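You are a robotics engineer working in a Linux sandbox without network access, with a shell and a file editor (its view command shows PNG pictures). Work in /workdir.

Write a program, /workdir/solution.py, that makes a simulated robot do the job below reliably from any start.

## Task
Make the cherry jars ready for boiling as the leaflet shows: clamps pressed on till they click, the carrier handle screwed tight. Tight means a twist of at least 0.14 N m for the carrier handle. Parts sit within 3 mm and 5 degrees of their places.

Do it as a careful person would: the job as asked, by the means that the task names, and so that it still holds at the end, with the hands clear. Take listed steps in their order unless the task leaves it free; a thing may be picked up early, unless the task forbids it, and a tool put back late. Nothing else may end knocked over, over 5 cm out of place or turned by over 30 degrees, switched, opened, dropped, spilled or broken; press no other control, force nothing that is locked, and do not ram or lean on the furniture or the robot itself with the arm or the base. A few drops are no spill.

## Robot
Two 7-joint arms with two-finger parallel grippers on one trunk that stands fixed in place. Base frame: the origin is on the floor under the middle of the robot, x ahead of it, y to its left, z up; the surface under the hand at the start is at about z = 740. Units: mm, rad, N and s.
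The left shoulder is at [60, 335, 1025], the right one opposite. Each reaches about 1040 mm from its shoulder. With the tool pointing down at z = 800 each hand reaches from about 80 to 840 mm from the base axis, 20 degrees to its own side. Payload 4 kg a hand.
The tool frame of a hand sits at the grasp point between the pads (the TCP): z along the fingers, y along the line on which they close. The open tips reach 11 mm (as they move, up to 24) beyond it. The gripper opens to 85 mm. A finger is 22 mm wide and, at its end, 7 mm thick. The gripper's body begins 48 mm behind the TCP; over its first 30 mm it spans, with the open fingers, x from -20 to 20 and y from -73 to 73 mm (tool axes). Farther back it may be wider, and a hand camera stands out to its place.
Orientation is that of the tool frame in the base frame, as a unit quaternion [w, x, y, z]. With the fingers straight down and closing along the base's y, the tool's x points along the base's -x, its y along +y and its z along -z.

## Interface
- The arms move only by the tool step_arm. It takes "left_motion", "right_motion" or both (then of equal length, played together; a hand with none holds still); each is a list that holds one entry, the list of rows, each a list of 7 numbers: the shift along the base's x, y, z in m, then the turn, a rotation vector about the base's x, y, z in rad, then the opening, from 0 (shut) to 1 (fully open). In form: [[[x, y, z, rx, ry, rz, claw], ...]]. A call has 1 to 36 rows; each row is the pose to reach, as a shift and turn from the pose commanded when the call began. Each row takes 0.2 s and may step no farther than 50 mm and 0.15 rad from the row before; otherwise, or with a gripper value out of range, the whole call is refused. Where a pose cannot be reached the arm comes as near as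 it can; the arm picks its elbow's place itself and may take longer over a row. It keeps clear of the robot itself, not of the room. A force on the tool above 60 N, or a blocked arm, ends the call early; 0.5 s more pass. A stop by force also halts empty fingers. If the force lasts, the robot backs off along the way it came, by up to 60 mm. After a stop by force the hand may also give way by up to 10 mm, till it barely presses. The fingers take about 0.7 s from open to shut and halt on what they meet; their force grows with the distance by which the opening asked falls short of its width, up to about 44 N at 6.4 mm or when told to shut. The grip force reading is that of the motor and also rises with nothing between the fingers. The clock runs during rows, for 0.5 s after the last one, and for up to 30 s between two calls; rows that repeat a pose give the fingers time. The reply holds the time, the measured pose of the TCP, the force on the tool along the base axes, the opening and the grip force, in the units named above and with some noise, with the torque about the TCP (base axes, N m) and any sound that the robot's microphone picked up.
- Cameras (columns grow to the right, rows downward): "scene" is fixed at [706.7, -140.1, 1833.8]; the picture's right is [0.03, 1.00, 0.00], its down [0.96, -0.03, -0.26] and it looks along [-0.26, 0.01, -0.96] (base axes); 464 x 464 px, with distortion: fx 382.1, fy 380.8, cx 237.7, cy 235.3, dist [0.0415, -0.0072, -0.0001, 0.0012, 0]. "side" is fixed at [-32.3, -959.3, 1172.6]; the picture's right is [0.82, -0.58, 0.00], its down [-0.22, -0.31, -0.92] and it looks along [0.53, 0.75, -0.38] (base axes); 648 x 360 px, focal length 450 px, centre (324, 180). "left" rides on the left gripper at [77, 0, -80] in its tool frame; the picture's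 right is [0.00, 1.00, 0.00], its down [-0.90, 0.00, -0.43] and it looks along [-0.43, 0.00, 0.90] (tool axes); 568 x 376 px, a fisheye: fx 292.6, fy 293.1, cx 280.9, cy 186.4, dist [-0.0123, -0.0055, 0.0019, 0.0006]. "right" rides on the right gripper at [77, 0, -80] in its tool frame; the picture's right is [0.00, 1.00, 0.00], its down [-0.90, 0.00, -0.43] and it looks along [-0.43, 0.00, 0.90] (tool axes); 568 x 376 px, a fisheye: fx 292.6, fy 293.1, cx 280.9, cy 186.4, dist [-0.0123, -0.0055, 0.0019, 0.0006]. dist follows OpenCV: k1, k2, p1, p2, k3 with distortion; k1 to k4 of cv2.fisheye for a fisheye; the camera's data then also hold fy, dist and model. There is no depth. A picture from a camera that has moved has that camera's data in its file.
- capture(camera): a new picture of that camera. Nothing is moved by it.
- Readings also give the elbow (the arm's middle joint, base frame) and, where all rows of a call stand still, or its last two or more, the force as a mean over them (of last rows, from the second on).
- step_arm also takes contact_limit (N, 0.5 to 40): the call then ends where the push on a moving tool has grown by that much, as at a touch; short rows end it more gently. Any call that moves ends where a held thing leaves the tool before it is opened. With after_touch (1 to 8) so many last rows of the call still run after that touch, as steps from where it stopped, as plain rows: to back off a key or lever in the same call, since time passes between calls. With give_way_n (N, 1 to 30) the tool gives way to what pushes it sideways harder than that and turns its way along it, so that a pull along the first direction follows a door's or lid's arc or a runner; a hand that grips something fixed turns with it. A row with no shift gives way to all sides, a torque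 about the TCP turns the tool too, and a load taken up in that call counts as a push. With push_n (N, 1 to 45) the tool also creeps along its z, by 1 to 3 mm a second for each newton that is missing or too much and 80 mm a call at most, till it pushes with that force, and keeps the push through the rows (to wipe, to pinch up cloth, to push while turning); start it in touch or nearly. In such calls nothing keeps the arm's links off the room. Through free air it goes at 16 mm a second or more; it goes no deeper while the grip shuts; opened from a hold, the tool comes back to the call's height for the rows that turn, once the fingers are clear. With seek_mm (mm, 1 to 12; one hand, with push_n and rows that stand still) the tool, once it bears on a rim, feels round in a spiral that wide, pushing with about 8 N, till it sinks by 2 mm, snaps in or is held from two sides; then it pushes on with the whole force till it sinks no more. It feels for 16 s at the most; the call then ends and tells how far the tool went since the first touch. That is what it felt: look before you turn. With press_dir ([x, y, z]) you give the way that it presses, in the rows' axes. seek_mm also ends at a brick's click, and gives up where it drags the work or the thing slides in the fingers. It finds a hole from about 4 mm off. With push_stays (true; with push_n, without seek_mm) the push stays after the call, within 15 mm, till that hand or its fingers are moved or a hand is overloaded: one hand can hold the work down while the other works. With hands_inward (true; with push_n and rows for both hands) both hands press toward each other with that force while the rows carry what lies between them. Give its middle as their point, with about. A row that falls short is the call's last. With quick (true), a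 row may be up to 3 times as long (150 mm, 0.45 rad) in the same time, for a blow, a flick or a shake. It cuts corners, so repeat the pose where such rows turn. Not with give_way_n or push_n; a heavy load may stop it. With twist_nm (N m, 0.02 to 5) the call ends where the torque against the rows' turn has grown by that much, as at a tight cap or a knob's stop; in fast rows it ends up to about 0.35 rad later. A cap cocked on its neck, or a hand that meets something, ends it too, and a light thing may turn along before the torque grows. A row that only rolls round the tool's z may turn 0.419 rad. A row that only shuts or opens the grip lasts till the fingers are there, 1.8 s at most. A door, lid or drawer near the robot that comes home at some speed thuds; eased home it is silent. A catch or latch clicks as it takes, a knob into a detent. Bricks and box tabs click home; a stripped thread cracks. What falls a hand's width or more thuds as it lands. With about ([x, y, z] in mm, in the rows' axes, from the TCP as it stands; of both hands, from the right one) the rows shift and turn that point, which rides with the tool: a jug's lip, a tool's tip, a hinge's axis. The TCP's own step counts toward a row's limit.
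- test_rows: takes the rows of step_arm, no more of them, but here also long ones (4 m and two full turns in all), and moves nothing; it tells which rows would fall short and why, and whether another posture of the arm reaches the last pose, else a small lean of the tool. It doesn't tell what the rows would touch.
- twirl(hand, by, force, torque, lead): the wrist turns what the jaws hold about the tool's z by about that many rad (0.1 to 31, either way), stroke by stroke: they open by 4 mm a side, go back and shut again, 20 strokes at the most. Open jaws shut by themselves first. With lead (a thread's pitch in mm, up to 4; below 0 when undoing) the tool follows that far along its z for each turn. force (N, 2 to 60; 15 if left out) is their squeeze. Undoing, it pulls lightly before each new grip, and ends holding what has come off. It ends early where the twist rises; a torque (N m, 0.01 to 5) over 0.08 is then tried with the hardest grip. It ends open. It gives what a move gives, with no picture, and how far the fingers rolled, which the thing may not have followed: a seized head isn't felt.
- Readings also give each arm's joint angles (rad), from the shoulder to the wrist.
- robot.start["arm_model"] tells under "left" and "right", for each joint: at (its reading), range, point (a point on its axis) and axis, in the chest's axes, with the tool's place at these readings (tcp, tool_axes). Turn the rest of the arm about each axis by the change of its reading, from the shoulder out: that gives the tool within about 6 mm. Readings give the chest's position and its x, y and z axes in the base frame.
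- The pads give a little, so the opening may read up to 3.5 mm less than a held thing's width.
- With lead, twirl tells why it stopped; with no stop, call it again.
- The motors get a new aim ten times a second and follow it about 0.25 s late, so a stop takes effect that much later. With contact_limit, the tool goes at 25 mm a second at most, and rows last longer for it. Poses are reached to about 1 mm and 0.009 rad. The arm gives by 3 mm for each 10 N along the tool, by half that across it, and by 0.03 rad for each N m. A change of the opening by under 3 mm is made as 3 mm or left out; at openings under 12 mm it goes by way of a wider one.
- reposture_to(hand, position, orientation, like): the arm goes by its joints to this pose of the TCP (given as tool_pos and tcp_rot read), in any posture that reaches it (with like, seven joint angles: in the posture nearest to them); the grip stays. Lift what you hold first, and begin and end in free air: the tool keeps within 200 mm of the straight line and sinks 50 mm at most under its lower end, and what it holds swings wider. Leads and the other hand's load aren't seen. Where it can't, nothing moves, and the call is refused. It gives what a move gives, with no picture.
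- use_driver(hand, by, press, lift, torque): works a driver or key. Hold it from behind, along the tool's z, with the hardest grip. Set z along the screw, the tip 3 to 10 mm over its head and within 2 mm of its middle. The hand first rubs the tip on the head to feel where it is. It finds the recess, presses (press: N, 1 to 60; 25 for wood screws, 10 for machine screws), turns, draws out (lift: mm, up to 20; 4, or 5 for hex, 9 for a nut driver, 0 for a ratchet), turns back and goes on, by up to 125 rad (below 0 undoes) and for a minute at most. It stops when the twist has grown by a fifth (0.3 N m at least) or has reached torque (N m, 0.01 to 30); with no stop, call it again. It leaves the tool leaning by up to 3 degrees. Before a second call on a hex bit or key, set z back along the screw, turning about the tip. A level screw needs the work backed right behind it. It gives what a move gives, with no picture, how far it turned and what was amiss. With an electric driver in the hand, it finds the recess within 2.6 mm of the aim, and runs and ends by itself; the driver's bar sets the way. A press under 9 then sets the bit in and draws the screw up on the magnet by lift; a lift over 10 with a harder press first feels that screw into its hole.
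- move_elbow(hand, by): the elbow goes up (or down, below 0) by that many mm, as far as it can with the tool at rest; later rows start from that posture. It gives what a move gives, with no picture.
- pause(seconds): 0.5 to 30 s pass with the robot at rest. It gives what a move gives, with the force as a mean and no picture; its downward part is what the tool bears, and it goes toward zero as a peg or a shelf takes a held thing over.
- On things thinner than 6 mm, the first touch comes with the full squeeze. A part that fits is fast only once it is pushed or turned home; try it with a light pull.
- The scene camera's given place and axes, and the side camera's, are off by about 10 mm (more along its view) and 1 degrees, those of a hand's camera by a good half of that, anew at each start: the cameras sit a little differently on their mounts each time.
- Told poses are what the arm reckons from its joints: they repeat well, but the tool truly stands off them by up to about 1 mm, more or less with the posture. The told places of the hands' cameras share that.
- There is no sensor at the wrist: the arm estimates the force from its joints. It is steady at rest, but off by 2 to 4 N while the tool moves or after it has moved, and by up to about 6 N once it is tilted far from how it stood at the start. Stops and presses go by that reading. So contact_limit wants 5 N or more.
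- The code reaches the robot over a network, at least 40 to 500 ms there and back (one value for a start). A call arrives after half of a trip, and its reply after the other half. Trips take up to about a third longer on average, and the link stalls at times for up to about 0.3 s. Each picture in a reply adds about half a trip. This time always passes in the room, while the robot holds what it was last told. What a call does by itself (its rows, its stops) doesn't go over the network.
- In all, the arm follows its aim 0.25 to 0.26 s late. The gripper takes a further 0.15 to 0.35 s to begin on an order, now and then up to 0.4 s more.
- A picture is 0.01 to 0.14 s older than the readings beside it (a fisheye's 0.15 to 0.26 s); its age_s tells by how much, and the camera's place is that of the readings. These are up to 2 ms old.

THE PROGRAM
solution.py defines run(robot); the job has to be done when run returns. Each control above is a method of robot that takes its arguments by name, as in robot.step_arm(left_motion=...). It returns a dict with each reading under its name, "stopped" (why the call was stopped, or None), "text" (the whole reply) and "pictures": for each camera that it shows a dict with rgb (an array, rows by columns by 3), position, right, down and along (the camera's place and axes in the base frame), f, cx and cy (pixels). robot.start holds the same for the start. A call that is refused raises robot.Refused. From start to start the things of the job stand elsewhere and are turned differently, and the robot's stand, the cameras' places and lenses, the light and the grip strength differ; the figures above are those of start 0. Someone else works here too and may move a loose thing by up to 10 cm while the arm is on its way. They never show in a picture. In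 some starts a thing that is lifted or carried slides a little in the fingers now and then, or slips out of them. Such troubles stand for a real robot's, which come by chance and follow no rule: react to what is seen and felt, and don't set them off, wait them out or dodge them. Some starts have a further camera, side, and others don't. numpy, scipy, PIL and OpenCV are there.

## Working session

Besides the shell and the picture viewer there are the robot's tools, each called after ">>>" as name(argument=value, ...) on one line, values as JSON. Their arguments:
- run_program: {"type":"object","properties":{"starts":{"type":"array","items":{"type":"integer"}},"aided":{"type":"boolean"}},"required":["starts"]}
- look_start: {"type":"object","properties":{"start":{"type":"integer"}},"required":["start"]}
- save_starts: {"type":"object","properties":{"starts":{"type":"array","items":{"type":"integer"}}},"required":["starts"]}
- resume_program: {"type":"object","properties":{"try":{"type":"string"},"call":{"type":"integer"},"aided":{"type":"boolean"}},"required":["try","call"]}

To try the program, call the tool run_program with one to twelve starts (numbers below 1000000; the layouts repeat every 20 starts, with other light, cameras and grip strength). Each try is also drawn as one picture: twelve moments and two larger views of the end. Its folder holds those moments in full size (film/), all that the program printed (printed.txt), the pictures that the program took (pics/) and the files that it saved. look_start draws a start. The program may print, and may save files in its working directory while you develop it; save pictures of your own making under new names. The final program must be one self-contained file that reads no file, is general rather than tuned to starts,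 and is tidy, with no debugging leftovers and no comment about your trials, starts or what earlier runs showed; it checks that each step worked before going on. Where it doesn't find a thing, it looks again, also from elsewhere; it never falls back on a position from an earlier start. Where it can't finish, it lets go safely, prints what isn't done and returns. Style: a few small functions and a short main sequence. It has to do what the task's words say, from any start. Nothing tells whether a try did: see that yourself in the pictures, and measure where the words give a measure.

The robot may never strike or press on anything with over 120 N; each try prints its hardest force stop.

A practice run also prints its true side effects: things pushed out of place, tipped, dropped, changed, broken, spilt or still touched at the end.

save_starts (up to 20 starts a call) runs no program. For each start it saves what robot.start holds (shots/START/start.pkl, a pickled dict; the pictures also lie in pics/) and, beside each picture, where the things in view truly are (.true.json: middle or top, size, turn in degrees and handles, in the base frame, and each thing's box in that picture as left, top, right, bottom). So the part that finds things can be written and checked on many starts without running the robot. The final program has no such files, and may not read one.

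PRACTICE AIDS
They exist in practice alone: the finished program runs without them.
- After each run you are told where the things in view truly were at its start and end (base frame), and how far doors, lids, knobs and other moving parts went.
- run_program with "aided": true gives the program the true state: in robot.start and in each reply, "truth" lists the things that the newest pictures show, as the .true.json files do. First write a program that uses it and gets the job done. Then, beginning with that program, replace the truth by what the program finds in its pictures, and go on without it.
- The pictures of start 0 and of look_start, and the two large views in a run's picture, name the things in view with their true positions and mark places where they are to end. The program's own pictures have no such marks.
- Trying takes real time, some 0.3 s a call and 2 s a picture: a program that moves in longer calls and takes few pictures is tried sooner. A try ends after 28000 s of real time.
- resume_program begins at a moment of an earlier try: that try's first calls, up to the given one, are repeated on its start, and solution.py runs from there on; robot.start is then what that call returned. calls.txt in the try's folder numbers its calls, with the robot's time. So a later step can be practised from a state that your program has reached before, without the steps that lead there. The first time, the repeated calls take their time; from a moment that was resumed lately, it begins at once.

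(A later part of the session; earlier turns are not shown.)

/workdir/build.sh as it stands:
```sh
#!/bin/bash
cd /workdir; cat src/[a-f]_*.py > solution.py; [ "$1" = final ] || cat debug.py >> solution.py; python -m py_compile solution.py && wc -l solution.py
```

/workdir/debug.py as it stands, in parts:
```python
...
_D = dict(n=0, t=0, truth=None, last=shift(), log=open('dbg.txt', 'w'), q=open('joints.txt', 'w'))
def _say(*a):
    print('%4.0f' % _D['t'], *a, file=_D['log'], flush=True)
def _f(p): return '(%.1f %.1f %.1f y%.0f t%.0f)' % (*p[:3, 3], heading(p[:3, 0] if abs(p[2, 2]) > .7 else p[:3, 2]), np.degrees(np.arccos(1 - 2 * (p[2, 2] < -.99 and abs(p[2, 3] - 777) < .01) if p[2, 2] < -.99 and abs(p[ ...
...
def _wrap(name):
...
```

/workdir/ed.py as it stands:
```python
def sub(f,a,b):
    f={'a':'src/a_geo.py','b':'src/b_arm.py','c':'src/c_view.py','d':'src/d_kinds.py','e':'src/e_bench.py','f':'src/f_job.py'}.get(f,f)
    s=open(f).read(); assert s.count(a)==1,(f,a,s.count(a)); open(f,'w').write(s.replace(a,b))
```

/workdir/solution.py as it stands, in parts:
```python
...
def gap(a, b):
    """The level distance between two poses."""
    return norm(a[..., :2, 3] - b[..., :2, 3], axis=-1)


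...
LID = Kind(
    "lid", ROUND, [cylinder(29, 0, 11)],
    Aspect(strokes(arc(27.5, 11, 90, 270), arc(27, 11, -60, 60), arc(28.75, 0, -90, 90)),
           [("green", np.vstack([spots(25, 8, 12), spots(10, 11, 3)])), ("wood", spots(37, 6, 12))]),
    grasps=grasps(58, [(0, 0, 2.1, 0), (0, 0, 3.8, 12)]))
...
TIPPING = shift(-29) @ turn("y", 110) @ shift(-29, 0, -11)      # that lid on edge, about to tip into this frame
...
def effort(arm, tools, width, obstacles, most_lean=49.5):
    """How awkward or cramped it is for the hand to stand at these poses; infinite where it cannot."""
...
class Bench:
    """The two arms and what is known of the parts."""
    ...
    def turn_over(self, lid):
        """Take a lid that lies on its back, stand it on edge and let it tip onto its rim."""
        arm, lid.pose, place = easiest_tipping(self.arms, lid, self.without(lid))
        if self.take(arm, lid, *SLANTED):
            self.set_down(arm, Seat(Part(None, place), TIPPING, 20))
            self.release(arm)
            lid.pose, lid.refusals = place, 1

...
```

```bash
cd /workdir && cat src/d_kinds.py; cat x_flip.py; cat x_drop.py; cat mkres.py
```

```text
# ------------------------------------------------------------------- parts

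@dataclass(eq=False)
class Aspect:
    """How a part looks from its top, its side or its foot."""
    outline: np.ndarray     # of a round part: with the eye toward its +x
    marks: list             # (colour, points): its core, what is round that, and more
    guides: int = 3         # how many of the further marks help to fit the outline


@dataclass(eq=False)
class Kind:
    """A kind of part, in its own frame: upright, with the origin in the middle of its foot."""
    name: str
    turns: int              # how many turns about its z axis leave it the same
    solids: list            # (half length, half width, corner radius, bottom, top)
    top: Aspect = None
    side: Aspect = None
    rests: list = field(default_factory=lambda: [shift()])  # how it can lie on the counter, the usual way first
    grasps: tuple = ()      # (tool pose, width), good for putting it into its place
    makeshifts: tuple = ()  # further grasps, only good for setting it down on the way
    least: float = 0.2      # the least match that counts as seeing it
    foot: Aspect = None
    sway: float = 0.5       # how far it may turn between the pads when it is taken upright
    slack: float = 0.0      # how far short of a grasp the finger tips may land

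    def alike(self, poses):
        """The same poses, in all turns that make no difference."""
        return every(poses, turn("z", np.arange(self.turns) * 360 / self.turns))

    def from_above(self, pose):
        if self.foot and pose[2, 2] < -0.7:
            return self.foot
        return self.top if upright(pose) or not self.side else self.side

    def core(self, pose):
        """The middle of what tells the part from other things."""
        return apply(pose, self.from_above(pose).marks[0][1]).mean(0)

    def ends(self, pose):
        return apply(pose, [(0, 0, self.solids[0][3]), (0, 0, self.solids[-1][4])])

    def middle(self, pose):
        return self.ends(pose).mean(0)

    def seen_from(self, view, pose):
        """The view, and the outline that the part shows in it."""
        eye = apply(inv(pose), [view.eye])[0]
        over = eye - [0, 0, self.solids[-1][4]]
        aside = norm(over[:2]) if self.turns == ROUND else abs(over[1])
        aspect = self.top if over[2] > 0.66 * aside or not self.side else self.side
        aspect = self.foot if self.foot and (eye[2] < -2 * aside or pose[2, 2] < -0.7) else aspect
        facing = heading(eye) if self.turns == ROUND else 180 * (self.turns == 2 and eye[1] < 0)
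        outline = apply(turn("z", facing), aspect.outline)
        along, sight = outline[:, 1] - outline[:, 0], outline[:, 0] - eye
        return view, outline[abs((along * sight).sum(1)) < 0.93 * norm(along, axis=1) * norm(sight, axis=1)]


@dataclass(eq=False)
class Part:
    kind: Kind
    pose: np.ndarray
    fitted: bool = False
    drawn: bool = False     # a ring that has been drawn out on its rails
    clicked: bool = False   # a clamp that has snapped on
    refusals: int = 0       # how often it would not go into its place

    def sits_at(self, pose):
        off = self.kind.alike(inv(pose) @ self.pose)
        twisted = self.kind.turns < ROUND and abs(heading(off[:, :3, 0])).min() > 5
        return norm(off[0, :3, 3]) < 3 and off[0, 2, 2] > np.cos(np.radians(4)) and not twisted


@dataclass(eq=False)
class Find:
    kind: Kind
    pose: np.ndarray
    score: float
    eye: np.ndarray


def both_sides(*lines):
    return [np.array(line) * [1, side, 1] for line in lines for side in (1, -1)]


def clamp_profile(out):
    """The clamp's sheet as seen edge on, moved outward by so much."""
    leg = np.array([(34.5 + out, 7, 1), (31.75 + out, 7, 5), (31.75 + out, 7, 24 + out)])
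    loop = np.array([(10.3 + out, 7, 25), (10.3 + out, 7, 36.5 + out)])
    return [np.vstack([half, half[::-1] * [-1, 1, 1]]) for half in (leg, loop)]


def clamp_top(end):
    """One half of the clamp as seen from its top."""
    lines = [[(10.8, 6.7, 24.3), (32.4, 6.7, 24.3), (32.4, -6.7, 24.3), (10.8, -6.7, 24.3)],
             [(0, 6.7, 36.7), (10.8, 6.7, 36.7), (10.8, -6.7, 36.7), (0, -6.7, 36.7)],
             [(0, 6.7, 24.3), (10.8, 6.7, 24.3)], [(33, 6.7, 22.3), (33, 6.7, 5), (33.8, 6.7, 1)]]
    return [np.array(line) * [end, 1, 1] for line in lines]


def clamp_foot(end):
    """One half of the clamp as seen from its foot."""
    lines = both_sides([(0, 6.7, 23.7), (31.7, 6.7, 23.7), (31.7, 6.7, 6), (35.4, 6.7, 0.5), (35.4, 0, 0.5)])
    return [line * [end, 1, 1] for line in lines]


def handle_profile(out):
    """The sides of the handle's shaft and knob, moved outward by so much."""
    return both_sides([(0, 9 + out, 0), (0, 9 + out, 100)], [(0, 16.5 + out, 104), (0, 16.5 + out, 123)])


def across(ys, zs):
    """A grid of points in the plane through a round part's axis that faces the eye."""
    return np.array([(0, y, z) for y in ys for z in zs])


def cylinder(radius, bottom, top):
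    return radius, radius, radius, bottom, top


def grasps(width, tips, yaws=(0,), rolls=(0, 180)):
    """Grasps that put the finger tips at (x, y, z) with a lean, in these turns of the part and of the wrist."""
    tools = [turn("z", yaw) @ shift(*tip) @ pointing(0, lean) @ turn("z", roll)
             for *tip, lean in tips for yaw in yaws for roll in rolls]
    return tuple((tool @ shift(z=-tip_reach(width)), width) for tool in tools)


ROUND = 24
REACH = np.array([(150, -800), (890, 450)])
SUPPORTS = [0, 10, 22, 36, 50, 64, 78, 92]
FINGERS = strokes(*both_sides([(10.6, 49.6, -26), (10.6, 49.6, 8), (10.6, 44.4, 8), (10.6, 44.4, -26)],
                              [(6.4, 42.4, 10.2), (-8.2, 42.4, 10.2)], [(-10.2, 42.4, 8), (-10.2, 42.4, -26)]),
                  length=2)
HOLES = every(turn("z", [30, 150, 270]), turn("z", [0, 9, -9, 0, 18, -18]) @ shift([45, 65, 65, 87, 87, 87], 0, 10))
HOLE = strokes(arc(4.15, 0))
THERMOMETER_SIDE = [arc(8.7, 97.4, -80, 80), arc(8, 49, -80, 80),
                    *both_sides([(0, 9, 56), (0, 9, 100)], [(0, 3.7, 5), (0, 3.7, 35)])]

CARRIER = Kind(
    "carrier", 3, [cylinder(105, 0, 10), cylinder(96, 10, 28)],
    Aspect(apply(HOLES, HOLE.reshape(-1, 3)).reshape(-1, 2, 3),
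           [("grey", np.vstack([spots(100, 10, 12), spots(20, 10, 4)])), ("wood", spots(118, 10, 16)),
            ("pit", HOLES[:, :3, 3])]),
    least=0.3)
JAR = Kind(
    "jar", ROUND, [cylinder(30, 0, 83)],
    Aspect(strokes(arc(30, 75.3), arc(21.5, 71), arc(26.5, 0, -60, 60)),
           [("red", np.vstack([spots(19, 71, 8), spots(8, 71, 3)])), ("wood", spots(38, 75, 12))]),
    Aspect(strokes(*both_sides([(0, 23, 6), (0, 23, 66)], [(0, 27, 2), (0, 27, 68)], [(0, 22, 78), (0, 22, 82)],
                               arc(30, 76, 50, 90)),
                   arc(22, 2, -80, 80), arc(22, 70, -80, 80), arc(22, 83, -80, 80)),
           [("cherry", across([-17, 0, 17], [10, 28, 46, 64])),
            ("wood", np.vstack([across([-36, 36], [5, 28, 52, 75]), across([-12, 12], [-16, 98])])),
            ("other", across([-17, -9, 9, 17], [75, 80]))]),
    [shift(), shift(z=28.7) @ turn("y", -87.6) @ shift(z=-41)],
    grasps(59, [(0, 0, 56, 0), (4.9, 0, 56.6, 15), (9.5, 0, 58.5, 30)]),
    grasps(54, [(-7.8, 0, 33, -45), (-11, 0, 38, -70), (-12, 0, 40, -88), (-11, 0, 42, -110)]))
RING = Kind(
    "ring", 1, [cylinder(29, 0, 2)],
    Aspect(strokes(arc(29.2, 1, 12, 348), arc(23.3, 1), [(30, 5, 1), (38.2, 5, 1), (38.2, -5, 1), (30, -5, 1)]),
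           [("red", spots(26, 1, 12)), ("wood", spots(55, -10, 12)), ("red", [(32, 0, 1), (35, 2, 1), (35, -2, 1)]),
            ("wood", spots(14, 0, 6))]),
    rests=[shift(z=22), shift()],
    grasps=grasps(10, [(42, 0, -8, 0), (44, 0, -8, 12), (46.5, 0, -7, 24), (42.5, 0, -7, -12)], rolls=[0]),
    makeshifts=grasps(8, [(0, 26, -6, 0)], range(-45, 226, 45)),
    sway=3, slack=12)
LID = Kind(
    "lid", ROUND, [cylinder(29, 0, 11)],
    Aspect(strokes(arc(27.5, 11, 90, 270), arc(27, 11, -60, 60), arc(28.75, 0, -90, 90)),
           [("green", np.vstack([spots(25, 8, 12), spots(10, 11, 3)])), ("wood", spots(37, 6, 12))]),
    grasps=grasps(58, [(0, 0, 2.1, 0), (0, 0, 3.8, 12)]))
CLAMP = Kind(
    "clamp", 2, [(36, 7, 0, 0, 25), (11, 7, 0, 24, 37)],
    Aspect(strokes(*clamp_top(1), *clamp_top(-1)),
           [("grey", spots(4, 36.7, 6)), ("wood", [(x, y, 24.3) for x in (-42, -25, 25, 42) for y in (-16, 16)]),
            ("grey", [(x, y, 24.3) for x in (-28, -18, 18, 28) for y in (-3, 3)])]),
    Aspect(strokes(*clamp_profile(1), *clamp_profile(-1)),
           [("glint", [(0, 7, 24)]), ("wood", spots(22, 0, 12)[:, [0, 2, 1]] * [2, 1, 1.4] + [0, -7, 24]),
            ("glint", strokes(*clamp_profile(0), length=8).mean(1))]),
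    [shift(y=24, z=7) @ turn("x", 90), shift(), shift(z=37) @ turn("x", 180)],
    grasps(22, [(0, 0, 25.5, 0), (1, 0, 27, 15)], [-90]),
    grasps(22, [(-2.3, 0, 30.8, 45), (1.5, 0, 38.3, 70), (5.3, 0, 38.8, 90), (1.5, 0, 43.3, 110)], [-90])
    + grasps(14.5, [(5.3, 0, 30, 90)], [-90], (90, 270)) + grasps(14.5, [(1.5, 0, 30, 90)], [-110, -70], (90, 270))
    + grasps(67, [(-2.3, 0, 26, 135)], [-90]),
    foot=Aspect(strokes(*clamp_foot(1), *clamp_foot(-1)),
                [("grey", spots(4, 23.7, 6)), ("wood", [(x, y, 23.7) for x in (-48, -20, 20, 48) for y in (-16, 16)]),
                 ("grey", [(x, y, z) for x, z in ((-33.5, 2), (-20, 24), (20, 24), (33.5, 2)) for y in (-3, 3)]),
                 *(("counter", spots(3, 20, 4) + [x, y, 0]) for x, y in ((-56, 0), (56, 0), (0, 24), (0, -24)))],
                guides=0))
HANDLE = Kind(
    "handle", ROUND, [cylinder(9, 0, 104), cylinder(16.5, 104, 128)],
    Aspect(strokes(arc(14, 128), arc(7.1, 128), arc(16.2, 104, -80, 80), *both_sides([(0, 9, 0), (0, 9, 50)]),
                   arc(9, 0, -90, 90)),
           [("dark", np.vstack([spots(14, 118, 8), spots(3, 128, 3)])), ("wood", spots(30, 116, 12))]),
    Aspect(strokes(*handle_profile(0), arc(9, 0, -90, 90), arc(16.5, 104, -90, 90), arc(14, 128, -90, 90)),
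           [("dark", spots(11, 0, 8)[:, [2, 0, 1]] + [0, 0, 116]),
            ("wood", spots(30, 0, 12)[:, [2, 0, 1]] + [0, 0, 116]), ("grey", across([0], range(6, 100, 12))),
            ("other", strokes(*handle_profile(-2), length=12).mean(1)),
            ("wood", strokes(*handle_profile(3), length=12).mean(1))]),
    [shift(z=17.5) @ turn("y", -85.7) @ shift(z=-116), shift()],
    grasps(33, [(0, 0, 107, 0)], rolls=[0]),
    grasps(33, [(-7.8, 0, 108.1, -45)]) + grasps(18, [(-7.5, 0, z, -86) for z in (12, 70)])
    + grasps(33, [(-7, 0, 113, -86)], [-22, 22]))
THERMOMETER = Kind(
    "thermometer", ROUND, [cylinder(4, 0, 49), cylinder(9, 49, 106)],
    Aspect(strokes(arc(6.3, 106), arc(8.7, 103.3, 90, 270), *THERMOMETER_SIDE),
           [("red", spots(6, 103, 6)), ("wood", spots(17, 100, 12)), ("other", across([0], [56, 66]))]),
    Aspect(strokes(arc(6.3, 106, -80, 80), *THERMOMETER_SIDE),
           [("red", across([-5, 5], [98, 103])), ("wood", across([-15, 15], [60, 80, 100])),
            ("other", across([-3, 3], [58, 72, 86]))]),
    [shift(z=5), shift(z=9) @ turn("y", -90) @ shift(z=-100)],
    grasps(18, [(0, 0, 76, 0), (4, 0, 76, 15), (1, 0, 76, -45)]),
    grasps(18, [(-3, 0, 74, -70), (-7, 0, 74, -90)]) + grasps(8, [(-3, 0, 25, -90)]))
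BLOCK = Kind(
    "block", 1, [(65, 30, 0, 0, 35)],
    Aspect(strokes(arc(10.25, 35) + [35, 0, 0],
                   [(65, 30, 35), (-65, 30, 35), (-65, -30, 35), (65, -30, 35), (65, 30, 35)]),
           [("pit", spots(7, 35, 6) + [35, 0, 0]), ("wood", spots(16, 35, 12) + [35, 0, 0]),
            ("other", [(-40, 0, 35), (-40, 0, 70)])]),
    rests=[shift(-35)])
RAILS = Kind("rails", 1, [(42, 45, 0, -22, 0)])
NEEDED = [CARRIER, BLOCK, HANDLE] + 3 * [JAR, RING, LID, CLAMP]


def upright(pose):
    """Whether a part stands, on its foot or on its top, rather than lies."""
    return abs(pose[2, 2]) > 0.7


def inside(place, area):
    return (area[0] < place[:2]).all() and (place[:2] < area[1]).all()


def clearance(points, parts):
    """Each point's distance from the nearest of these parts."""
    nearest = np.full(points.shape[:-1], 999.0)
    for part in parts:
        x, y, z = np.moveaxis(apply(inv(part.pose), points), -1, 0)
        for length, width, corner, bottom, top in part.kind.solids:
            aside = np.hypot(np.maximum(abs(x) - length + corner, 0), np.maximum(abs(y) - width + corner, 0)) - corner
            nearest = np.minimum(nearest, np.hypot(np.maximum(aside, 0), z - np.clip(z, bottom, top)))
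    return nearest


def likeness(views, marks, poses):
    """For each pose, how well the colours there agree with the marks."""
    shares = [view.share(colour, poses, points) for colour, points in marks for view in views]
    return np.prod(shares, axis=0) ** (1 / len(shares))


def locate(views, kind, guess, leeway=3.0, tilt=0.0):
    """The pose of a part near the guess, and how well its outline matches; without tilt it rests as guessed."""
    aspect = kind.from_above(guess)
    turning = leeway * (kind.turns < ROUND or not upright(guess))
    pivot = shift(*apply(guess, aspect.outline.mean((0, 1))[None])[0])
    sights = [kind.seen_from(view, guess) for view in views]
    return fit(sights, guess, [leeway, leeway, tilt / 2, tilt, tilt, turning], pivot, aspect.marks[2:][:aspect.guides])


def sighting(views, kind, guess, leeway):
    """Like locate, but the colour of the part's core counts in the score."""
    pose, match = locate(views, kind, guess, leeway)
    return pose, match * (1 + likeness(views, kind.from_above(guess).marks[:1], pose)[0]) / 2


def search(views, kind, rest, middle, radius):
    """The parts of this kind, resting like this, that the views may show near this place."""
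    steps, marks = np.arange(-radius, radius + 1, 3.0), kind.from_above(rest).marks
    grid = shift(middle[0] + steps[:, None], middle[1] + steps, TABLE).reshape(-1, 4, 4)
    core, around = (likeness(views, [(colour, apply(rest, points))], grid) for colour, points in marks[:2])
    likely = np.argsort(-core * around)[:min(800, 1 + np.sum((core > 0.55) & (around > 0.4)))]
    poses = every(grid[likely], turn("z", np.arange(0, 360 / kind.turns if upright(rest) else 360, 4)) @ rest)
    alike = likeness(views, marks, poses)
    poses, found = poses[np.argsort(-alike)[:min(3000, np.sum(alike > 0.55))]], []
    if len(poses):
        promise = likeness(views, marks, poses) + 0.5 * views[0].match(kind.from_above(rest).outline, poses, 2)
        poses = poses[np.argsort(-promise)]
    while len(poses) and len(found) < 7:
        pose, match = locate(views, kind, poses[0])
        found.append(Find(kind, pose, match * likeness(views, marks, poses[0])[0] ** 3, views[0].eye))
        reversed_ = poses[:, :3, 2] @ poses[0, :3, 2] < -0.9
        poses = poses[reversed_ | (gap(poses @ inv(rest), poses[0] @ inv(rest)) > 30)]
    return found


def triangulate(views, kind, middle, known, area):
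    """The pose of a part near this place as two views show it, also where other parts prop it up."""
    for view in views:
        view.colours["wood"] = np.maximum(view.colours["wood"], 0.75)
    fellows = [kind.core(part.pose) for part in known if part.kind is kind]
    finds = [(find, support) for support in SUPPORTS for rest in kind.rests
             for find in search(views, kind, shift(z=support) @ rest, middle, 180)
             if inside(kind.core(find.pose), area) and all(norm(kind.core(find.pose) - core) > 25 for core in fellows)]
    options = []
    for find, support in sorted(finds, key=lambda pair: -pair[0].score)[:6]:
        tilted = locate(views, kind, locate(views, kind, find.pose, 4, 12)[0], 2, 4)
        for (pose, match), propped in ((locate(views, kind, find.pose), support > 0), (tilted, True)):
            score = match * likeness(views, kind.from_above(pose).marks, pose)[0]
            room = clearance(np.linspace(*kind.ends(pose), 5), known).min()
            if score > 0.27 and (room < 35 or not propped):
                options.append((score * (0.85 if pose is tilted[0] else 1) * (0.85 if room < 8 else 1), pose))
    if not options:
        raise Lost(f"the {kind.name} is not near where it was")
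    return max(options, key=lambda option: option[0])[1]


def pick_out(finds, wanted, known, area, least=0.15):
    """The wanted parts among the finds: the best attested first, and none in line with a known part."""
    def attested(find):
        others = [f for f in finds if f.kind is find.kind and norm(f.eye - find.eye) > 50]
        return find.score + 0.9 * max([f.score for f in others if gap(f.pose, find.pose) < 12], default=0)

    parts, wanted = [], list(wanted)
    for find in sorted(finds, key=attested, reverse=True):
        core = find.kind.core(find.pose)
        behind = find.eye + (core - find.eye) * (find.eye[2] - TABLE) / (find.eye[2] - core[2])
        sight = np.linspace(find.eye, behind, 100)
        free = clearance(sight, [p for p in known + parts if p.kind is not BLOCK]).min() > 3
        if find.kind in wanted and attested(find) > least and free and inside(core, area):
            parts.append(Part(find.kind, find.pose))
            wanted.remove(find.kind)
    return parts

_wrap('turn_over')
def do_job(bench):
    bench.take_stock()
    carrier = bench.the(CARRIER)
    bench.persist(carrier, bench.calibrate)
    for lid in [p for p in bench.parts if p.kind is LID][:2]:
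        for k in range(2):
            lid.refusals = 2
            def step():
                for _ in range(4):
                    if lid.refusals > 1: bench.turn_over(lid)
            bench.persist(lid, step)
            bench.look(bench.view_of(bench.arms, lid, (0, 0, -110), 90), lid)
            _say('FLIPPED', _D['n'], _f(lid.pose))

_rng = np.random.default_rng(int(_tm.time() * 1000) % 100000)
_plan = {k: int(_rng.integers(n)) for k, n in ((JAR, 3), (RING, 3), (LID, 3), (CLAMP, 6), (HANDLE, 1), (THERMOMETER, 1))}
_X = dict(rows=None)
_grip = Bench.grip
def _g(self, arm, part, *a):
    _grip(self, arm, part, *a); _plan[part.kind] -= 1
    _X['rows'] = int(_rng.integers(2, 7)) if _plan[part.kind] == -1 else None
Bench.grip = _g
_play = Arm.play
def _p(self, poses, **o):
    if self.load and _X['rows'] is not None and not o:
        k = _X['rows']
        if k >= len(poses): _X['rows'] -= len(poses)
        else:
            _X['rows'] = None; poses = (list(poses) + 3 * [poses[-1]])[:k + 3]
            rows = [[*motion(self.aim, pose) * ROW_UNITS, 0 if i < k else min(self.width + 14, 85) / 85] for i, pose in enumerate(poses)]
            self.call(self.robot.step_arm, **{self.side + "_motion": [np.array(rows).tolist()]})
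            _say('DROP', self.load.part.kind.name, _f(poses[k] @ inv(self.load.grasp))); self.stopped = 'left the tool'
            raise Setback('forced drop')
    return _play(self, poses, **o)
Arm.play = _p
def _persist(self, part, step, *details):
    for attempt in range(5):
        try:
            if attempt:
                self.let_go(); self.find_again(part, attempt)
            return step(*details)
        except Setback as setback: pass
    raise Setback('GAVE UP ' + part.kind.name)
Bench.persist = _persist
from t21 import *
run,n,seat,depth=sys.argv[1].replace('_','_start'),int(sys.argv[2]),eval(sys.argv[3]),sys.argv[4]
t=[t for t in tris(run) if t['ns'][0]==n][0]; M={}
for i in range(1,n+1):
    l=pickle.load(open(f'runs/{run}/v{i:03d}.pkl','rb')); M[l['side']]=l['mount']
s='''
def do_job(bench):
    K={k.name:k for k in (CARRIER,JAR,RING,LID,CLAMP,HANDLE,THERMOMETER,BLOCK,RAILS)}
    bench.parts=[Part(K[k],np.array(p),f) for k,p,f in %r]
    for arm in bench.arms: arm.mount,arm.aligned=np.array(%r[arm.side]),True
    bench.area=np.array([(250,-800),(890,450)])
    part=Part(K[%r],shift(*%r,750),drawn=True); bench.parts.append(part)
    %s
    base=bench.the(CARRIER); seat=Seat(base,inv(base.pose)@np.array(%r),%s)
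    bench.find_again(part,1)
    bench.persist(part,bench.install,part,seat)
''' % ([(k,p.tolist(),f) for k,p,f in t['known']],{k:v.tolist() for k,v in M.items()},t['kind'],t['middle'].tolist(),' '.join(sys.argv[5:]),seat.tolist(),depth)
open('solution.py','a').write(s)
```

```bash
cd /workdir && python - <<'E'
from ed import sub
sub('e', """    tipping = np.array([effort(arm, ends @ TIPPING @ grasp, width, others, 70) for arm in arms])
""", """    tipping = np.array([effort(arm, ends @ TIPPING @ grasp, width, others, 70) for arm in arms])
    tipping += gap(ends, lid.pose) / 400
""")
E
cat > x_flip2.py <<'E'

_wrap('turn_over')
_install = Bench.install
_first = []
def _i(self, part, seat):
    if part.kind is LID and not _first:
        part.refusals = 2
        for _ in range(4):
            if part.refusals > 1: self.turn_over(part)
        part.refusals = 0; _first.append(1)
        _say('FLIPPED', _D['n'], _f(part.pose))
    return _install(self, part, seat)
Bench.install = _i
E
./build.sh && cat x_flip2.py >> solution.py && python -m py_compile solution.py && cat debug.py | head -80
```

```text
1316 solution.py


# ---- DEBUG ----
import pickle as _pk, time as _tm, traceback as _tb, sys as _sys
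cv2.setNumThreads(1)
_D = dict(n=0, t=0, truth=None, last=shift(), log=open('dbg.txt', 'w'), q=open('joints.txt', 'w'))
def _say(*a):
    print('%4.0f' % _D['t'], *a, file=_D['log'], flush=True)
def _f(p): return '(%.1f %.1f %.1f y%.0f t%.0f)' % (*p[:3, 3], heading(p[:3, 0] if abs(p[2, 2]) > .7 else p[:3, 2]), np.degrees(np.arccos(1 - 2 * (p[2, 2] < -.99 and abs(p[2, 3] - 777) < .01) if p[2, 2] < -.99 and abs(p[2, 3] - 777) < .01 else min(abs(p[2, 2]), 1))))
_vi = View.__init__
def _vinit(self, arm, fingers=False):
    _vi(self, arm, fingers); _D['n'] += 1; self.n = _D['n']
    pic = dict(self.lens); pic['rgb'] = cv2.imencode('.png', pic['rgb'])[1]
    _pk.dump(dict(side=arm.side, pic=pic, pose=arm.pose, width=arm.width, mount=arm.mount, t=_D['t'], load=arm.load and arm.load.part.kind.name), open('v%03d.pkl' % self.n, 'wb'))
View.__init__ = _vinit
_vf = fit
def fit(sights, guess, spread, pivot, *a, **k):
    p, m = _vf(sights, guess, spread, pivot, *a, **k)
    fr = _sys._getframe(1); who = fr.f_code.co_name; L = fr.f_locals
    if who == 'locate': who = fr.f_back.f_code.co_name
    if who == 'sighting':
        who = 'look'
        if fr.f_back.f_back.f_locals.get('alike') is not None and gap(p, _D['last']) < 3: return p, m
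        _D['last'] = p
    if who not in ('search', '<listcomp>', 'sight_holes', 'triangulate'):
        kind = L.get('kind') or getattr(L.get('part'), 'kind', None); name = kind.name if kind else '-'
        d = inv(pivot) @ p @ inv(guess) @ pivot
        _say('  v%d' % sights[0][0].n, who, name, _f(p), 'm%.2f' % m, 'd', d[:3, 3].round(1), Rotation.from_matrix(d[:3, :3]).as_rotvec(degrees=True).round(1))
        for v, o in sights: _pk.dump(dict(n=v.n, who=who, kind=name, guess=guess, pose=p, match=m, outline=o), open('fits.pkl', 'ab'))
    return p, m
_tri = triangulate
def triangulate(views, kind, middle, known, area):
    _pk.dump(dict(ns=[v.n for v in views], kind=kind.name, middle=middle, known=[(p.kind.name, p.pose, p.fitted) for p in known]), open('tri.pkl', 'ab'))
    p = _tri(views, kind, middle, known, area); S = [kind.seen_from(v, p) for v in views]
    m = np.mean([v.match(o, p[None]) for v, o in S])
    _say('  v%d,%d' % tuple(v.n for v in views), 'tri', kind.name, _f(p), 'm%.2f' % m)
    for v, o in S: _pk.dump(dict(n=v.n, who='tri', kind=kind.name, guess=p, pose=p, match=m, outline=o), open('fits.pkl', 'ab'))
    return p
_an = Arm.note
def _note(self, reply):
    _an(self, reply); _D['t'] = reply['time']; self.reply = dict(reply, stopped=reply.get('stopped'))
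    print('%4.0f' % _D['t'], self.side, _f(self.pose), np.degrees(reply[self.side + '_joint angles']).round(), 'w%.1f' % self.width, np.round(reply[self.side + '_force']), file=_D['q'], flush=True)
    heard = [l for l in reply['text'].split('\n') if 'heard' in l]
    if reply.get('stopped') or heard: _say('   !', self.side, _f(self.pose), 'w%.1f' % self.width, np.round(reply[self.side + '_force']), str(reply['stopped']).replace('the force on the tool changed by as much as was asked', 'touch').replace('stopped in ', '').split(';')[0][:60], *heard)
Arm.note = _note
_uw = Arm.unwind
def _unwind(self, goal, h): _say('   unwind', self.side, self.joints.round()); _uw(self, goal, h); _say('   unwound', self.joints.round())
Arm.unwind = _unwind
_am = Arm.move
def _move(self, *goals, **k):
    try: return _am(self, *goals, **k)
    finally:
        g = list(self.path(goals[-1:], 1000))[-1] if goals else self.pose
        q = self.joints.round()
        ang = np.degrees(Rotation.from_matrix((inv(g) @ self.pose)[:3, :3]).magnitude())
        if not self.reply['stopped'] and (norm(g[:3, 3] - self.pose[:3, 3]) > 2.5 or ang > 2) and 'contact_limit' not in k or abs(q[4]) > 120 or q[5] < -10 or q[1] < 2:
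            _say('   short', self.side, _f(g), _f(self.pose), 'ang%.0f' % ang, q, np.round(self.posture(g)))
Arm.move = _move
_ps = Setback.__init__
def _sinit(self, *a): _ps(self, *a); _say('SETBACK', *a)
Setback.__init__ = _sinit
def _wrap(name):
    fn = getattr(Bench, name)
    def w(self, *a, **k):
        _say(name, *[x.side if isinstance(x, Arm) else x.kind.name + _f(x.pose) if isinstance(x, Part) else x.name if isinstance(x, Kind) else 'seat' + _f(x.pose) if isinstance(x, Seat) else '' for x in a])
        r = fn(self, *a, **k)
        if name in ('take', 'set_down'): _say('  ->', r, _f(a[0].pose), 'w%.1f' % a[0].width)
        if name == 'survey':
            for p in r: _say('  ', p.kind.name, _f(p.pose))
        return r
    setattr(Bench, name, w)
for _n in ('survey', 'calibrate', 'take', 'set_down', 'install', 'press_home', 'screw_tight', 'draw_out', 'let_go', 'find_again'):
    if hasattr(Bench, _n): _wrap(_n)
_run = run
def run(robot):
    try: _run(robot)
    except Exception as e:
        _say(_tb.format_exc()); print('FAILED', repr(e)[:150])
    _say('cpu', _tm.process_time())
```

>>> run_program(starts=[3,14,27])

```text
start 3: the program ran to its end; ended at 1430 s after 959 calls; force stops 0; side effects: pre bow1 is still touched; picture: runs/034_start3/film.png
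truly, at the start (base frame, mm): jar carrier middle [500.0, -285.0, 754.0], turned 86.0 degrees; cherry jar middle [576.0, -86.0, 781.0], turned 102.0 degrees; rubber ring middle [383.0, -488.0, 763.0], turned -94.0 degrees; glass lid middle [271.0, -45.0, 745.0], turned -30.0 degrees; cherry jar middle [500.0, 27.0, 781.0], turned 105.0 degrees; rubber ring middle [377.0, -578.0, 763.0], turned -94.0 degrees; glass lid middle [447.0, -93.0, 745.0], turned -122.0 degrees; cherry jar middle [525.0, 153.0, 781.0], turned 174.0 degrees; rubber ring middle [372.0, -668.0, 763.0], turned -94.0 degrees; glass lid middle [344.0, 162.0, 745.0], turned 1.0 degrees; thermometer middle [528.0, -600.0, 798.0], turned -71.0 degrees; spring clamp middle [281.0, -304.0, 747.0], turned 172.0 degrees; spring clamp middle [387.0, 55.0, 747.0], turned -47.0 degrees; spring clamp middle [340.0, -135.0, 747.0], turned -176.0 degrees; carrier handle middle [598.0, -435.0, 754.0], turned -118.0 degrees; holder block middle [515.0, -562.0, 757.0], turned -71.0 degrees
truly, at the end (base frame, mm): jar carrier middle [500.0, -285.0, 754.0], turned 86.0 degrees; cherry jar middle [529.0, -343.0, 791.0], turned 178.0 degrees; rubber ring middle [531.0, -348.0, 827.0], turned 27.0 degrees; glass lid middle [535.0, -233.0, 834.0], turned 78.0 degrees; cherry jar middle [536.0, -232.0, 791.0], turned 127.0 degrees; rubber ring middle [533.0, -227.0, 827.0], turned -153.0 degrees; glass lid middle [528.0, -343.0, 834.0], turned 55.0 degrees; cherry jar middle [437.0, -280.0, 791.0], turned -138.0 degrees; rubber ring middle [434.0, -275.0, 827.0], turned -153.0 degrees; glass lid middle [436.0, -280.0, 834.0], turned -165.0 degrees; thermometer middle [528.0, -600.0, 798.0], turned -71.0 degrees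; spring clamp middle [126.0, -405.0, 747.0], turned -50.0 degrees; spring clamp middle [387.0, 55.0, 747.0], turned -47.0 degrees; spring clamp middle [340.0, -135.0, 747.0], turned -176.0 degrees; carrier handle middle [621.0, -441.0, 753.0], turned -119.0 degrees; leaflet middle [798.0, 20.0, 873.0], turned -90.0 degrees
Setback: the lid does not go into its place.
Setback: the lid does not go into its place.
Setback: a call was refused (it found no way there; nothing moved).
Setback: the clamp is not near where it was.
Setback: the clamp is not near where it was.
Setback: the clamp is not near where it was.
Setback: the clamp is not where it was.
Setback: the fingers did not close on the clamp.
Setback: the clamp is not near where it was.
Setback: the fingers did not close on the clamp.
Setback: the fingers did not close on the clamp.
Setback: the clamp is not where it was.
Given up: nothing helped with the clamp. Not in place: clamp, clamp, handle, clamp, thermometer.

start 14: the program ran to its end; ended at 1215 s after 757 calls; force stops 0; side effects: none; picture: runs/034_start14/film.png
truly, at the start (base frame, mm): jar carrier middle [540.0, -170.0, 754.0], turned -90.0 degrees; cherry jar middle [570.0, -14.0, 781.0], turned -170.0 degrees; rubber ring middle [440.0, -422.0, 763.0], turned -79.0 degrees; glass lid middle [575.0, 336.0, 745.0], turned 83.0 degrees; cherry jar middle [585.0, 92.0, 781.0], turned 174.0 degrees; rubber ring middle [456.0, -510.0, 763.0], turned -79.0 degrees; glass lid middle [694.0, 214.0, 745.0], turned -80.0 degrees; cherry jar middle [445.0, 47.0, 781.0], turned -126.0 degrees; rubber ring middle [473.0, -599.0, 763.0], turned -79.0 degrees; glass lid middle [364.0, 166.0, 745.0], turned 164.0 degrees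; thermometer middle [754.0, -356.0, 798.0], turned -95.0 degrees; spring clamp middle [328.0, -49.0, 747.0], turned -61.0 degrees; spring clamp middle [500.0, 164.0, 747.0], turned -60.0 degrees; spring clamp middle [427.0, -37.0, 747.0], turned 2.0 degrees; carrier handle middle [577.0, -342.0, 754.0], turned -116.0 degrees; holder block middle [757.0, -316.0, 757.0], turned -95.0 degrees
truly, at the end (base frame, mm): jar carrier middle [540.0, -170.0, 754.0], turned -90.0 degrees; cherry jar middle [509.0, -115.0, 791.0], turned -103.0 degrees; rubber ring middle [507.0, -111.0, 827.0], turned -151.0 degrees; glass lid middle [602.0, -170.0, 834.0], turned 67.0 degrees; cherry jar middle [603.0, -170.0, 791.0], turned -153.0 degrees; rubber ring middle [511.0, -228.0, 827.0], turned 30.0 degrees; glass lid middle [508.0, -224.0, 834.0], turned 88.0 degrees; cherry jar middle [508.0, -225.0, 791.0], turned -104.0 degrees; rubber ring middle [606.0, -174.0, 827.0], turned 30.0 degrees; glass lid middle [509.0, -116.0, 834.0], turned -107.0 degrees; thermometer middle [540.0, -170.0, 883.0], turned 44.0 degrees; spring clamp middle [508.0, -225.0, 835.0], turned 30.0 degrees; spring clamp middle [603.0, -170.0, 835.0], turned 30.0 degrees; spring clamp middle [509.0, -115.0, 835.0], turned 30.0 degrees; carrier handle middle [540.0, -170.0, 818.0], turned 101.0 degrees; holder block middle [757.0, -316.0, 757.0], turned -95.0 degrees
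Setback: the lid does not go into its place.
Setback: the lid does not go into its place.
The jars are ready for boiling.

start 27: the program ran to its end; ended at 1480 s after 885 calls; force stops 0; side effects: none; picture: runs/034_start27/film.png
truly, at the start (base frame, mm): jar carrier middle [488.0, -300.0, 754.0], turned 98.0 degrees; cherry jar middle [698.0, -315.0, 781.0], turned -176.0 degrees; rubber ring middle [502.0, -519.0, 763.0], turned -81.0 degrees; glass lid middle [558.0, 242.0, 745.0], turned 31.0 degrees; cherry jar middle [348.0, 172.0, 781.0], turned -16.0 degrees; rubber ring middle [516.0, -608.0, 763.0], turned -81.0 degrees; glass lid middle [329.0, -1.0, 745.0], turned -65.0 degrees; cherry jar middle [450.0, -5.0, 781.0], turned -5.0 degrees; rubber ring middle [529.0, -697.0, 763.0], turned -81.0 degrees; glass lid middle [549.0, -26.0, 745.0], turned -93.0 degrees; thermometer middle [667.0, -540.0, 798.0], turned -92.0 degrees; spring clamp middle [323.0, -267.0, 747.0], turned 86.0 degrees; spring clamp middle [591.0, 147.0, 747.0], turned 100.0 degrees; spring clamp middle [331.0, -98.0, 747.0], turned -119.0 degrees; carrier handle middle [323.0, -517.0, 753.0], turned -136.0 degrees; holder block middle [669.0, -500.0, 757.0], turned -92.0 degrees
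truly, at the end (base frame, mm): jar carrier middle [485.0, -298.0, 754.0], turned 98.0 degrees; cherry jar middle [509.0, -239.0, 791.0], turned 82.0 degrees; rubber ring middle [511.0, -233.0, 827.0], turned 157.0 degrees; glass lid middle [522.0, -348.0, 834.0], turned -85.0 degrees; cherry jar middle [523.0, -348.0, 791.0], turned -39.0 degrees; rubber ring middle [420.0, -311.0, 827.0], turned -22.0 degrees; glass lid middle [421.0, -306.0, 834.0], turned 149.0 degrees; cherry jar middle [421.0, -306.0, 791.0], turned 50.0 degrees; rubber ring middle [522.0, -354.0, 827.0], turned -22.0 degrees; glass lid middle [509.0, -238.0, 834.0], turned 106.0 degrees; thermometer middle [485.0, -298.0, 883.0], turned 8.0 degrees; spring clamp middle [509.0, -239.0, 835.0], turned 158.0 degrees; spring clamp middle [523.0, -348.0, 835.0], turned -22.0 degrees; spring clamp middle [421.0, -306.0, 835.0], turned 158.0 degrees; carrier handle middle [485.0, -298.0, 818.0], turned 164.0 degrees; holder block middle [669.0, -500.0, 757.0], turned -92.0 degrees
Setback: the right hand was stopped in row 5 (right hand): the held thing left the tool; the commanded pose is now the measured one.
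Setback: the lid does not go into its place.
Setback: the lid does not go into its place.
Setback: the right hand was stopped in row 6 (right hand): the held thing left the tool; the commanded pose is now the measured one.
Setback: the handle does not go into its place.
The jars are ready for boiling.
```

```bash
cd /workdir && grep -n -E "SETBACK|install clamp" runs/034_start3/dbg.txt | head -30; echo; awk '/install clamp/{f=1} f' runs/034_start3/dbg.txt | head -70
```

```text
143: 352 SETBACK the lid does not go into its place
172: 436 SETBACK the lid does not go into its place
225: 570 install clamp(282.0 -322.4 747.0 y82 t90) seat(526.4 -343.5 818.0 y-154 t0)
233: 605 SETBACK the left arm did not get there
235: 606 SETBACK the left arm did not get there
237: 606 SETBACK a call was refused (it found no way there; nothing moved)
240: 624 SETBACK the left arm did not get there
243: 626 SETBACK a call was refused (it found no way there; nothing moved)
249: 655 SETBACK the left arm did not get there
251: 656 SETBACK the left arm did not get there
254: 670 SETBACK the clamp is not near where it was
261: 780 SETBACK the clamp is not near where it was
264: 807 SETBACK the clamp is not near where it was
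271: 915 SETBACK the clamp is not near where it was
280:1022 SETBACK the clamp is not near where it was
284:1053 install clamp(390.8 -259.9 763.1 y47 t40) seat(526.4 -343.5 818.0 y-154 t0)
289:1073 SETBACK the clamp is not where it was
293:1090 install clamp(566.1 -427.6 735.5 y164 t9) seat(526.4 -343.5 818.0 y-154 t0)
297:1113 SETBACK the fingers did not close on the clamp
306:1216 SETBACK the clamp is not near where it was
310:1231 install clamp(609.6 -437.8 737.2 y167 t12) seat(526.4 -343.5 818.0 y-154 t0)
314:1248 SETBACK the fingers did not close on the clamp
318:1256 install clamp(581.7 -431.3 734.3 y166 t9) seat(526.4 -343.5 818.0 y-154 t0)
322:1278 SETBACK the fingers did not close on the clamp
332:1402 install clamp(685.3 34.5 740.0 y88 t0) seat(526.4 -343.5 818.0 y-154 t0)
337:1427 SETBACK the clamp is not where it was
338:1427 SETBACK nothing helped with the clamp

 570 install clamp(282.0 -322.4 747.0 y82 t90) seat(526.4 -343.5 818.0 y-154 t0)
 570 take left clamp(282.0 -322.4 747.0 y82 t90)  
 586   v83 look clamp (276.3 -323.4 747.0 y82 t90) m0.64 d [-5.6 -1.1  0. ] [ 0.   0.  -0.3]
 587   v84 look clamp (276.4 -323.1 747.0 y82 t90) m0.56 d [0.3 0.3 0. ] [-0.   0.  -0.2]
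 590    short left (283.5 -276.0 766.1 y-98 t45) (283.6 -276.2 766.8 y-99 t45) ang0 [ 27.  68. -50. 101. -44. -11. 105.] [ 472. -112.   30.   33.]
 591    short left (283.8 -276.2 765.7 y-99 t45) (283.8 -276.2 765.7 y-99 t45) ang0 [ 27.  68. -50. 101. -44. -11. 105.] [ 471. -113.   30.   32.]
 591   -> True (283.8 -276.2 765.7 y-99 t45) w22.0
 591 set_down left seat(459.7 -100.0 740.0 y0 t0)
 605 SETBACK the left arm did not get there
 605    unwind left [  96.   43.   52.   84.  143.  -52. -175.]
 606 SETBACK the left arm did not get there
 606    short left (334.7 -218.7 971.6 y-43 t18) (334.8 -218.3 931.9 y-43 t18) ang0 [  96.   43.   53.   83.  143.  -53. -175.] [580.   9.  53. 208.]
 606 SETBACK a call was refused (it found no way there; nothing moved)
 606 let_go
 606 set_down left seat(276.4 -323.1 747.0 y82 t90)
 624 SETBACK the left arm did not get there
 624    unwind left [  89.   68.   55.   26.  158. -104.   77.]
 626    short left (300.8 -256.8 982.5 y40 t20) (300.4 -257.4 980.6 y40 t20) ang0 [  86.   62.   53.   26.  154. -106.   79.] [724.  19. 107. 292.]
 626 SETBACK a call was refused (it found no way there; nothing moved)
 628    ! left (300.3 -257.4 981.0 y40 t20) w39.2 [2. 0. 1.] None heard: thud
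 628    short left (300.3 -257.4 981.0 y40 t20) (300.3 -257.4 981.0 y40 t20) ang0 [  86.   62.   53.   26.  154. -105.   79.] [724.  19. 107. 293.]
 629    short left (300.6 -257.1 1031.6 y40 t8) (299.7 -257.1 1031.6 y40 t8) ang0 [  80.   56.   49.   24.  148. -108.   81.] [725.   8. 108. 289.]
 629 find_again clamp(327.4 -234.6 747.0 y82 t90) 
 653    short left (344.5 -187.6 937.0 y-20 t0) (343.6 -188.3 938.5 y-27 t0) ang7 [  89.   77.  113.   64.   92. -116. -175.] [635.  -0.  75. 221.]
 655 SETBACK the left arm did not get there
 655    unwind left [  89.   78.  115.   65.   91. -117. -175.]
 656 SETBACK the left arm did not get there
 656    short left (343.6 -186.8 974.0 y-26 t0) (342.8 -185.1 961.7 y-27 t1) ang1 [  89.   75.  114.   63.   93. -118. -175.] [646.   0.  80. 215.]
 670    unwound [ 83.  46.  22.  60.  -9.  69. -46.]
 670 SETBACK the clamp is not near where it was
 670 survey   
 694    unwind left [ 32.  36. -11.  61.  -1.  77.  50.]
 701    unwound [-21.  10. -23. 133.   6.  39.  84.]
 743    unwind left [ 29.  28. -12.  80.  -2.  67.  52.]
 750    unwound [-21.  10. -24. 133.   7.  39.  83.]
 770    clamp (689.5 -158.4 740.0 y89 t0)
 780 SETBACK the clamp is not near where it was
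 780 let_go
 791 find_again clamp(327.4 -234.6 747.0 y82 t90) 
 807 SETBACK the clamp is not near where it was
 807 survey   
 834    unwind left [ 30.  36. -14.  61.   1.  78.  48.]
 841    unwound [-20.  10. -22. 133.   6.  38.  84.]
 881    unwind left [ 29.  28. -12.  80.  -2.  67.  52.]
 886    unwound [-19.   9. -22. 133.   6.  39.  83.]
 907    clamp (703.0 -156.8 740.0 y90 t0)
 915 SETBACK the clamp is not near where it was
 915 let_go
 925 find_again clamp(327.4 -234.6 747.0 y82 t90) 
 925 survey   
 946    unwind left [ 29.  36. -17.  61.   3.  78.  47.]
 952    unwound [-19.  10. -22. 133.   6.  39.  83.]
 991    unwind left [ 29.  28. -12.  80.  -3.  66.  52.]
 997    unwound [-21.  10. -23. 133.   6.  39.  83.]
1014    clamp (689.5 -159.3 740.0 y90 t0)
1022 SETBACK the clamp is not near where it was
1022 let_go
1031 find_again clamp(327.4 -234.6 747.0 y82 t90) 
1053   v143,144 tri clamp (390.8 -259.9 763.1 y47 t40) m0.31
1053 install clamp(390.8 -259.9 763.1 y47 t40) seat(526.4 -343.5 818.0 y-154 t0)
1053 take right clamp(390.8 -259.9 763.1 y47 t40)  
1053    unwind left [ 49.  45. -31.  65.  22.  75.  92.]
1067    unwound [-19.   9. -22. 133.   6.  39.  84.]
1073   v145 look clamp (394.2 -252.6 763.1 y47 t40) m0.08 d [3.4 7.3 0. ] [-0.   0.  -0.2]
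1073 SETBACK the clamp is not where it was
1073 let_go
1076 find_again clamp(390.8 -259.9 763.1 y47 t40) 
1090   v146,147 tri clamp (566.1 -427.6 735.5 y164 t9) m0.49
1090 install clamp(566.1 -427.6 735.5 y164 t9) seat(526.4 -343.5 818.0 y-154 t0)
1090 take right clamp(566.1 -427.6 735.5 y164 t9)  
```

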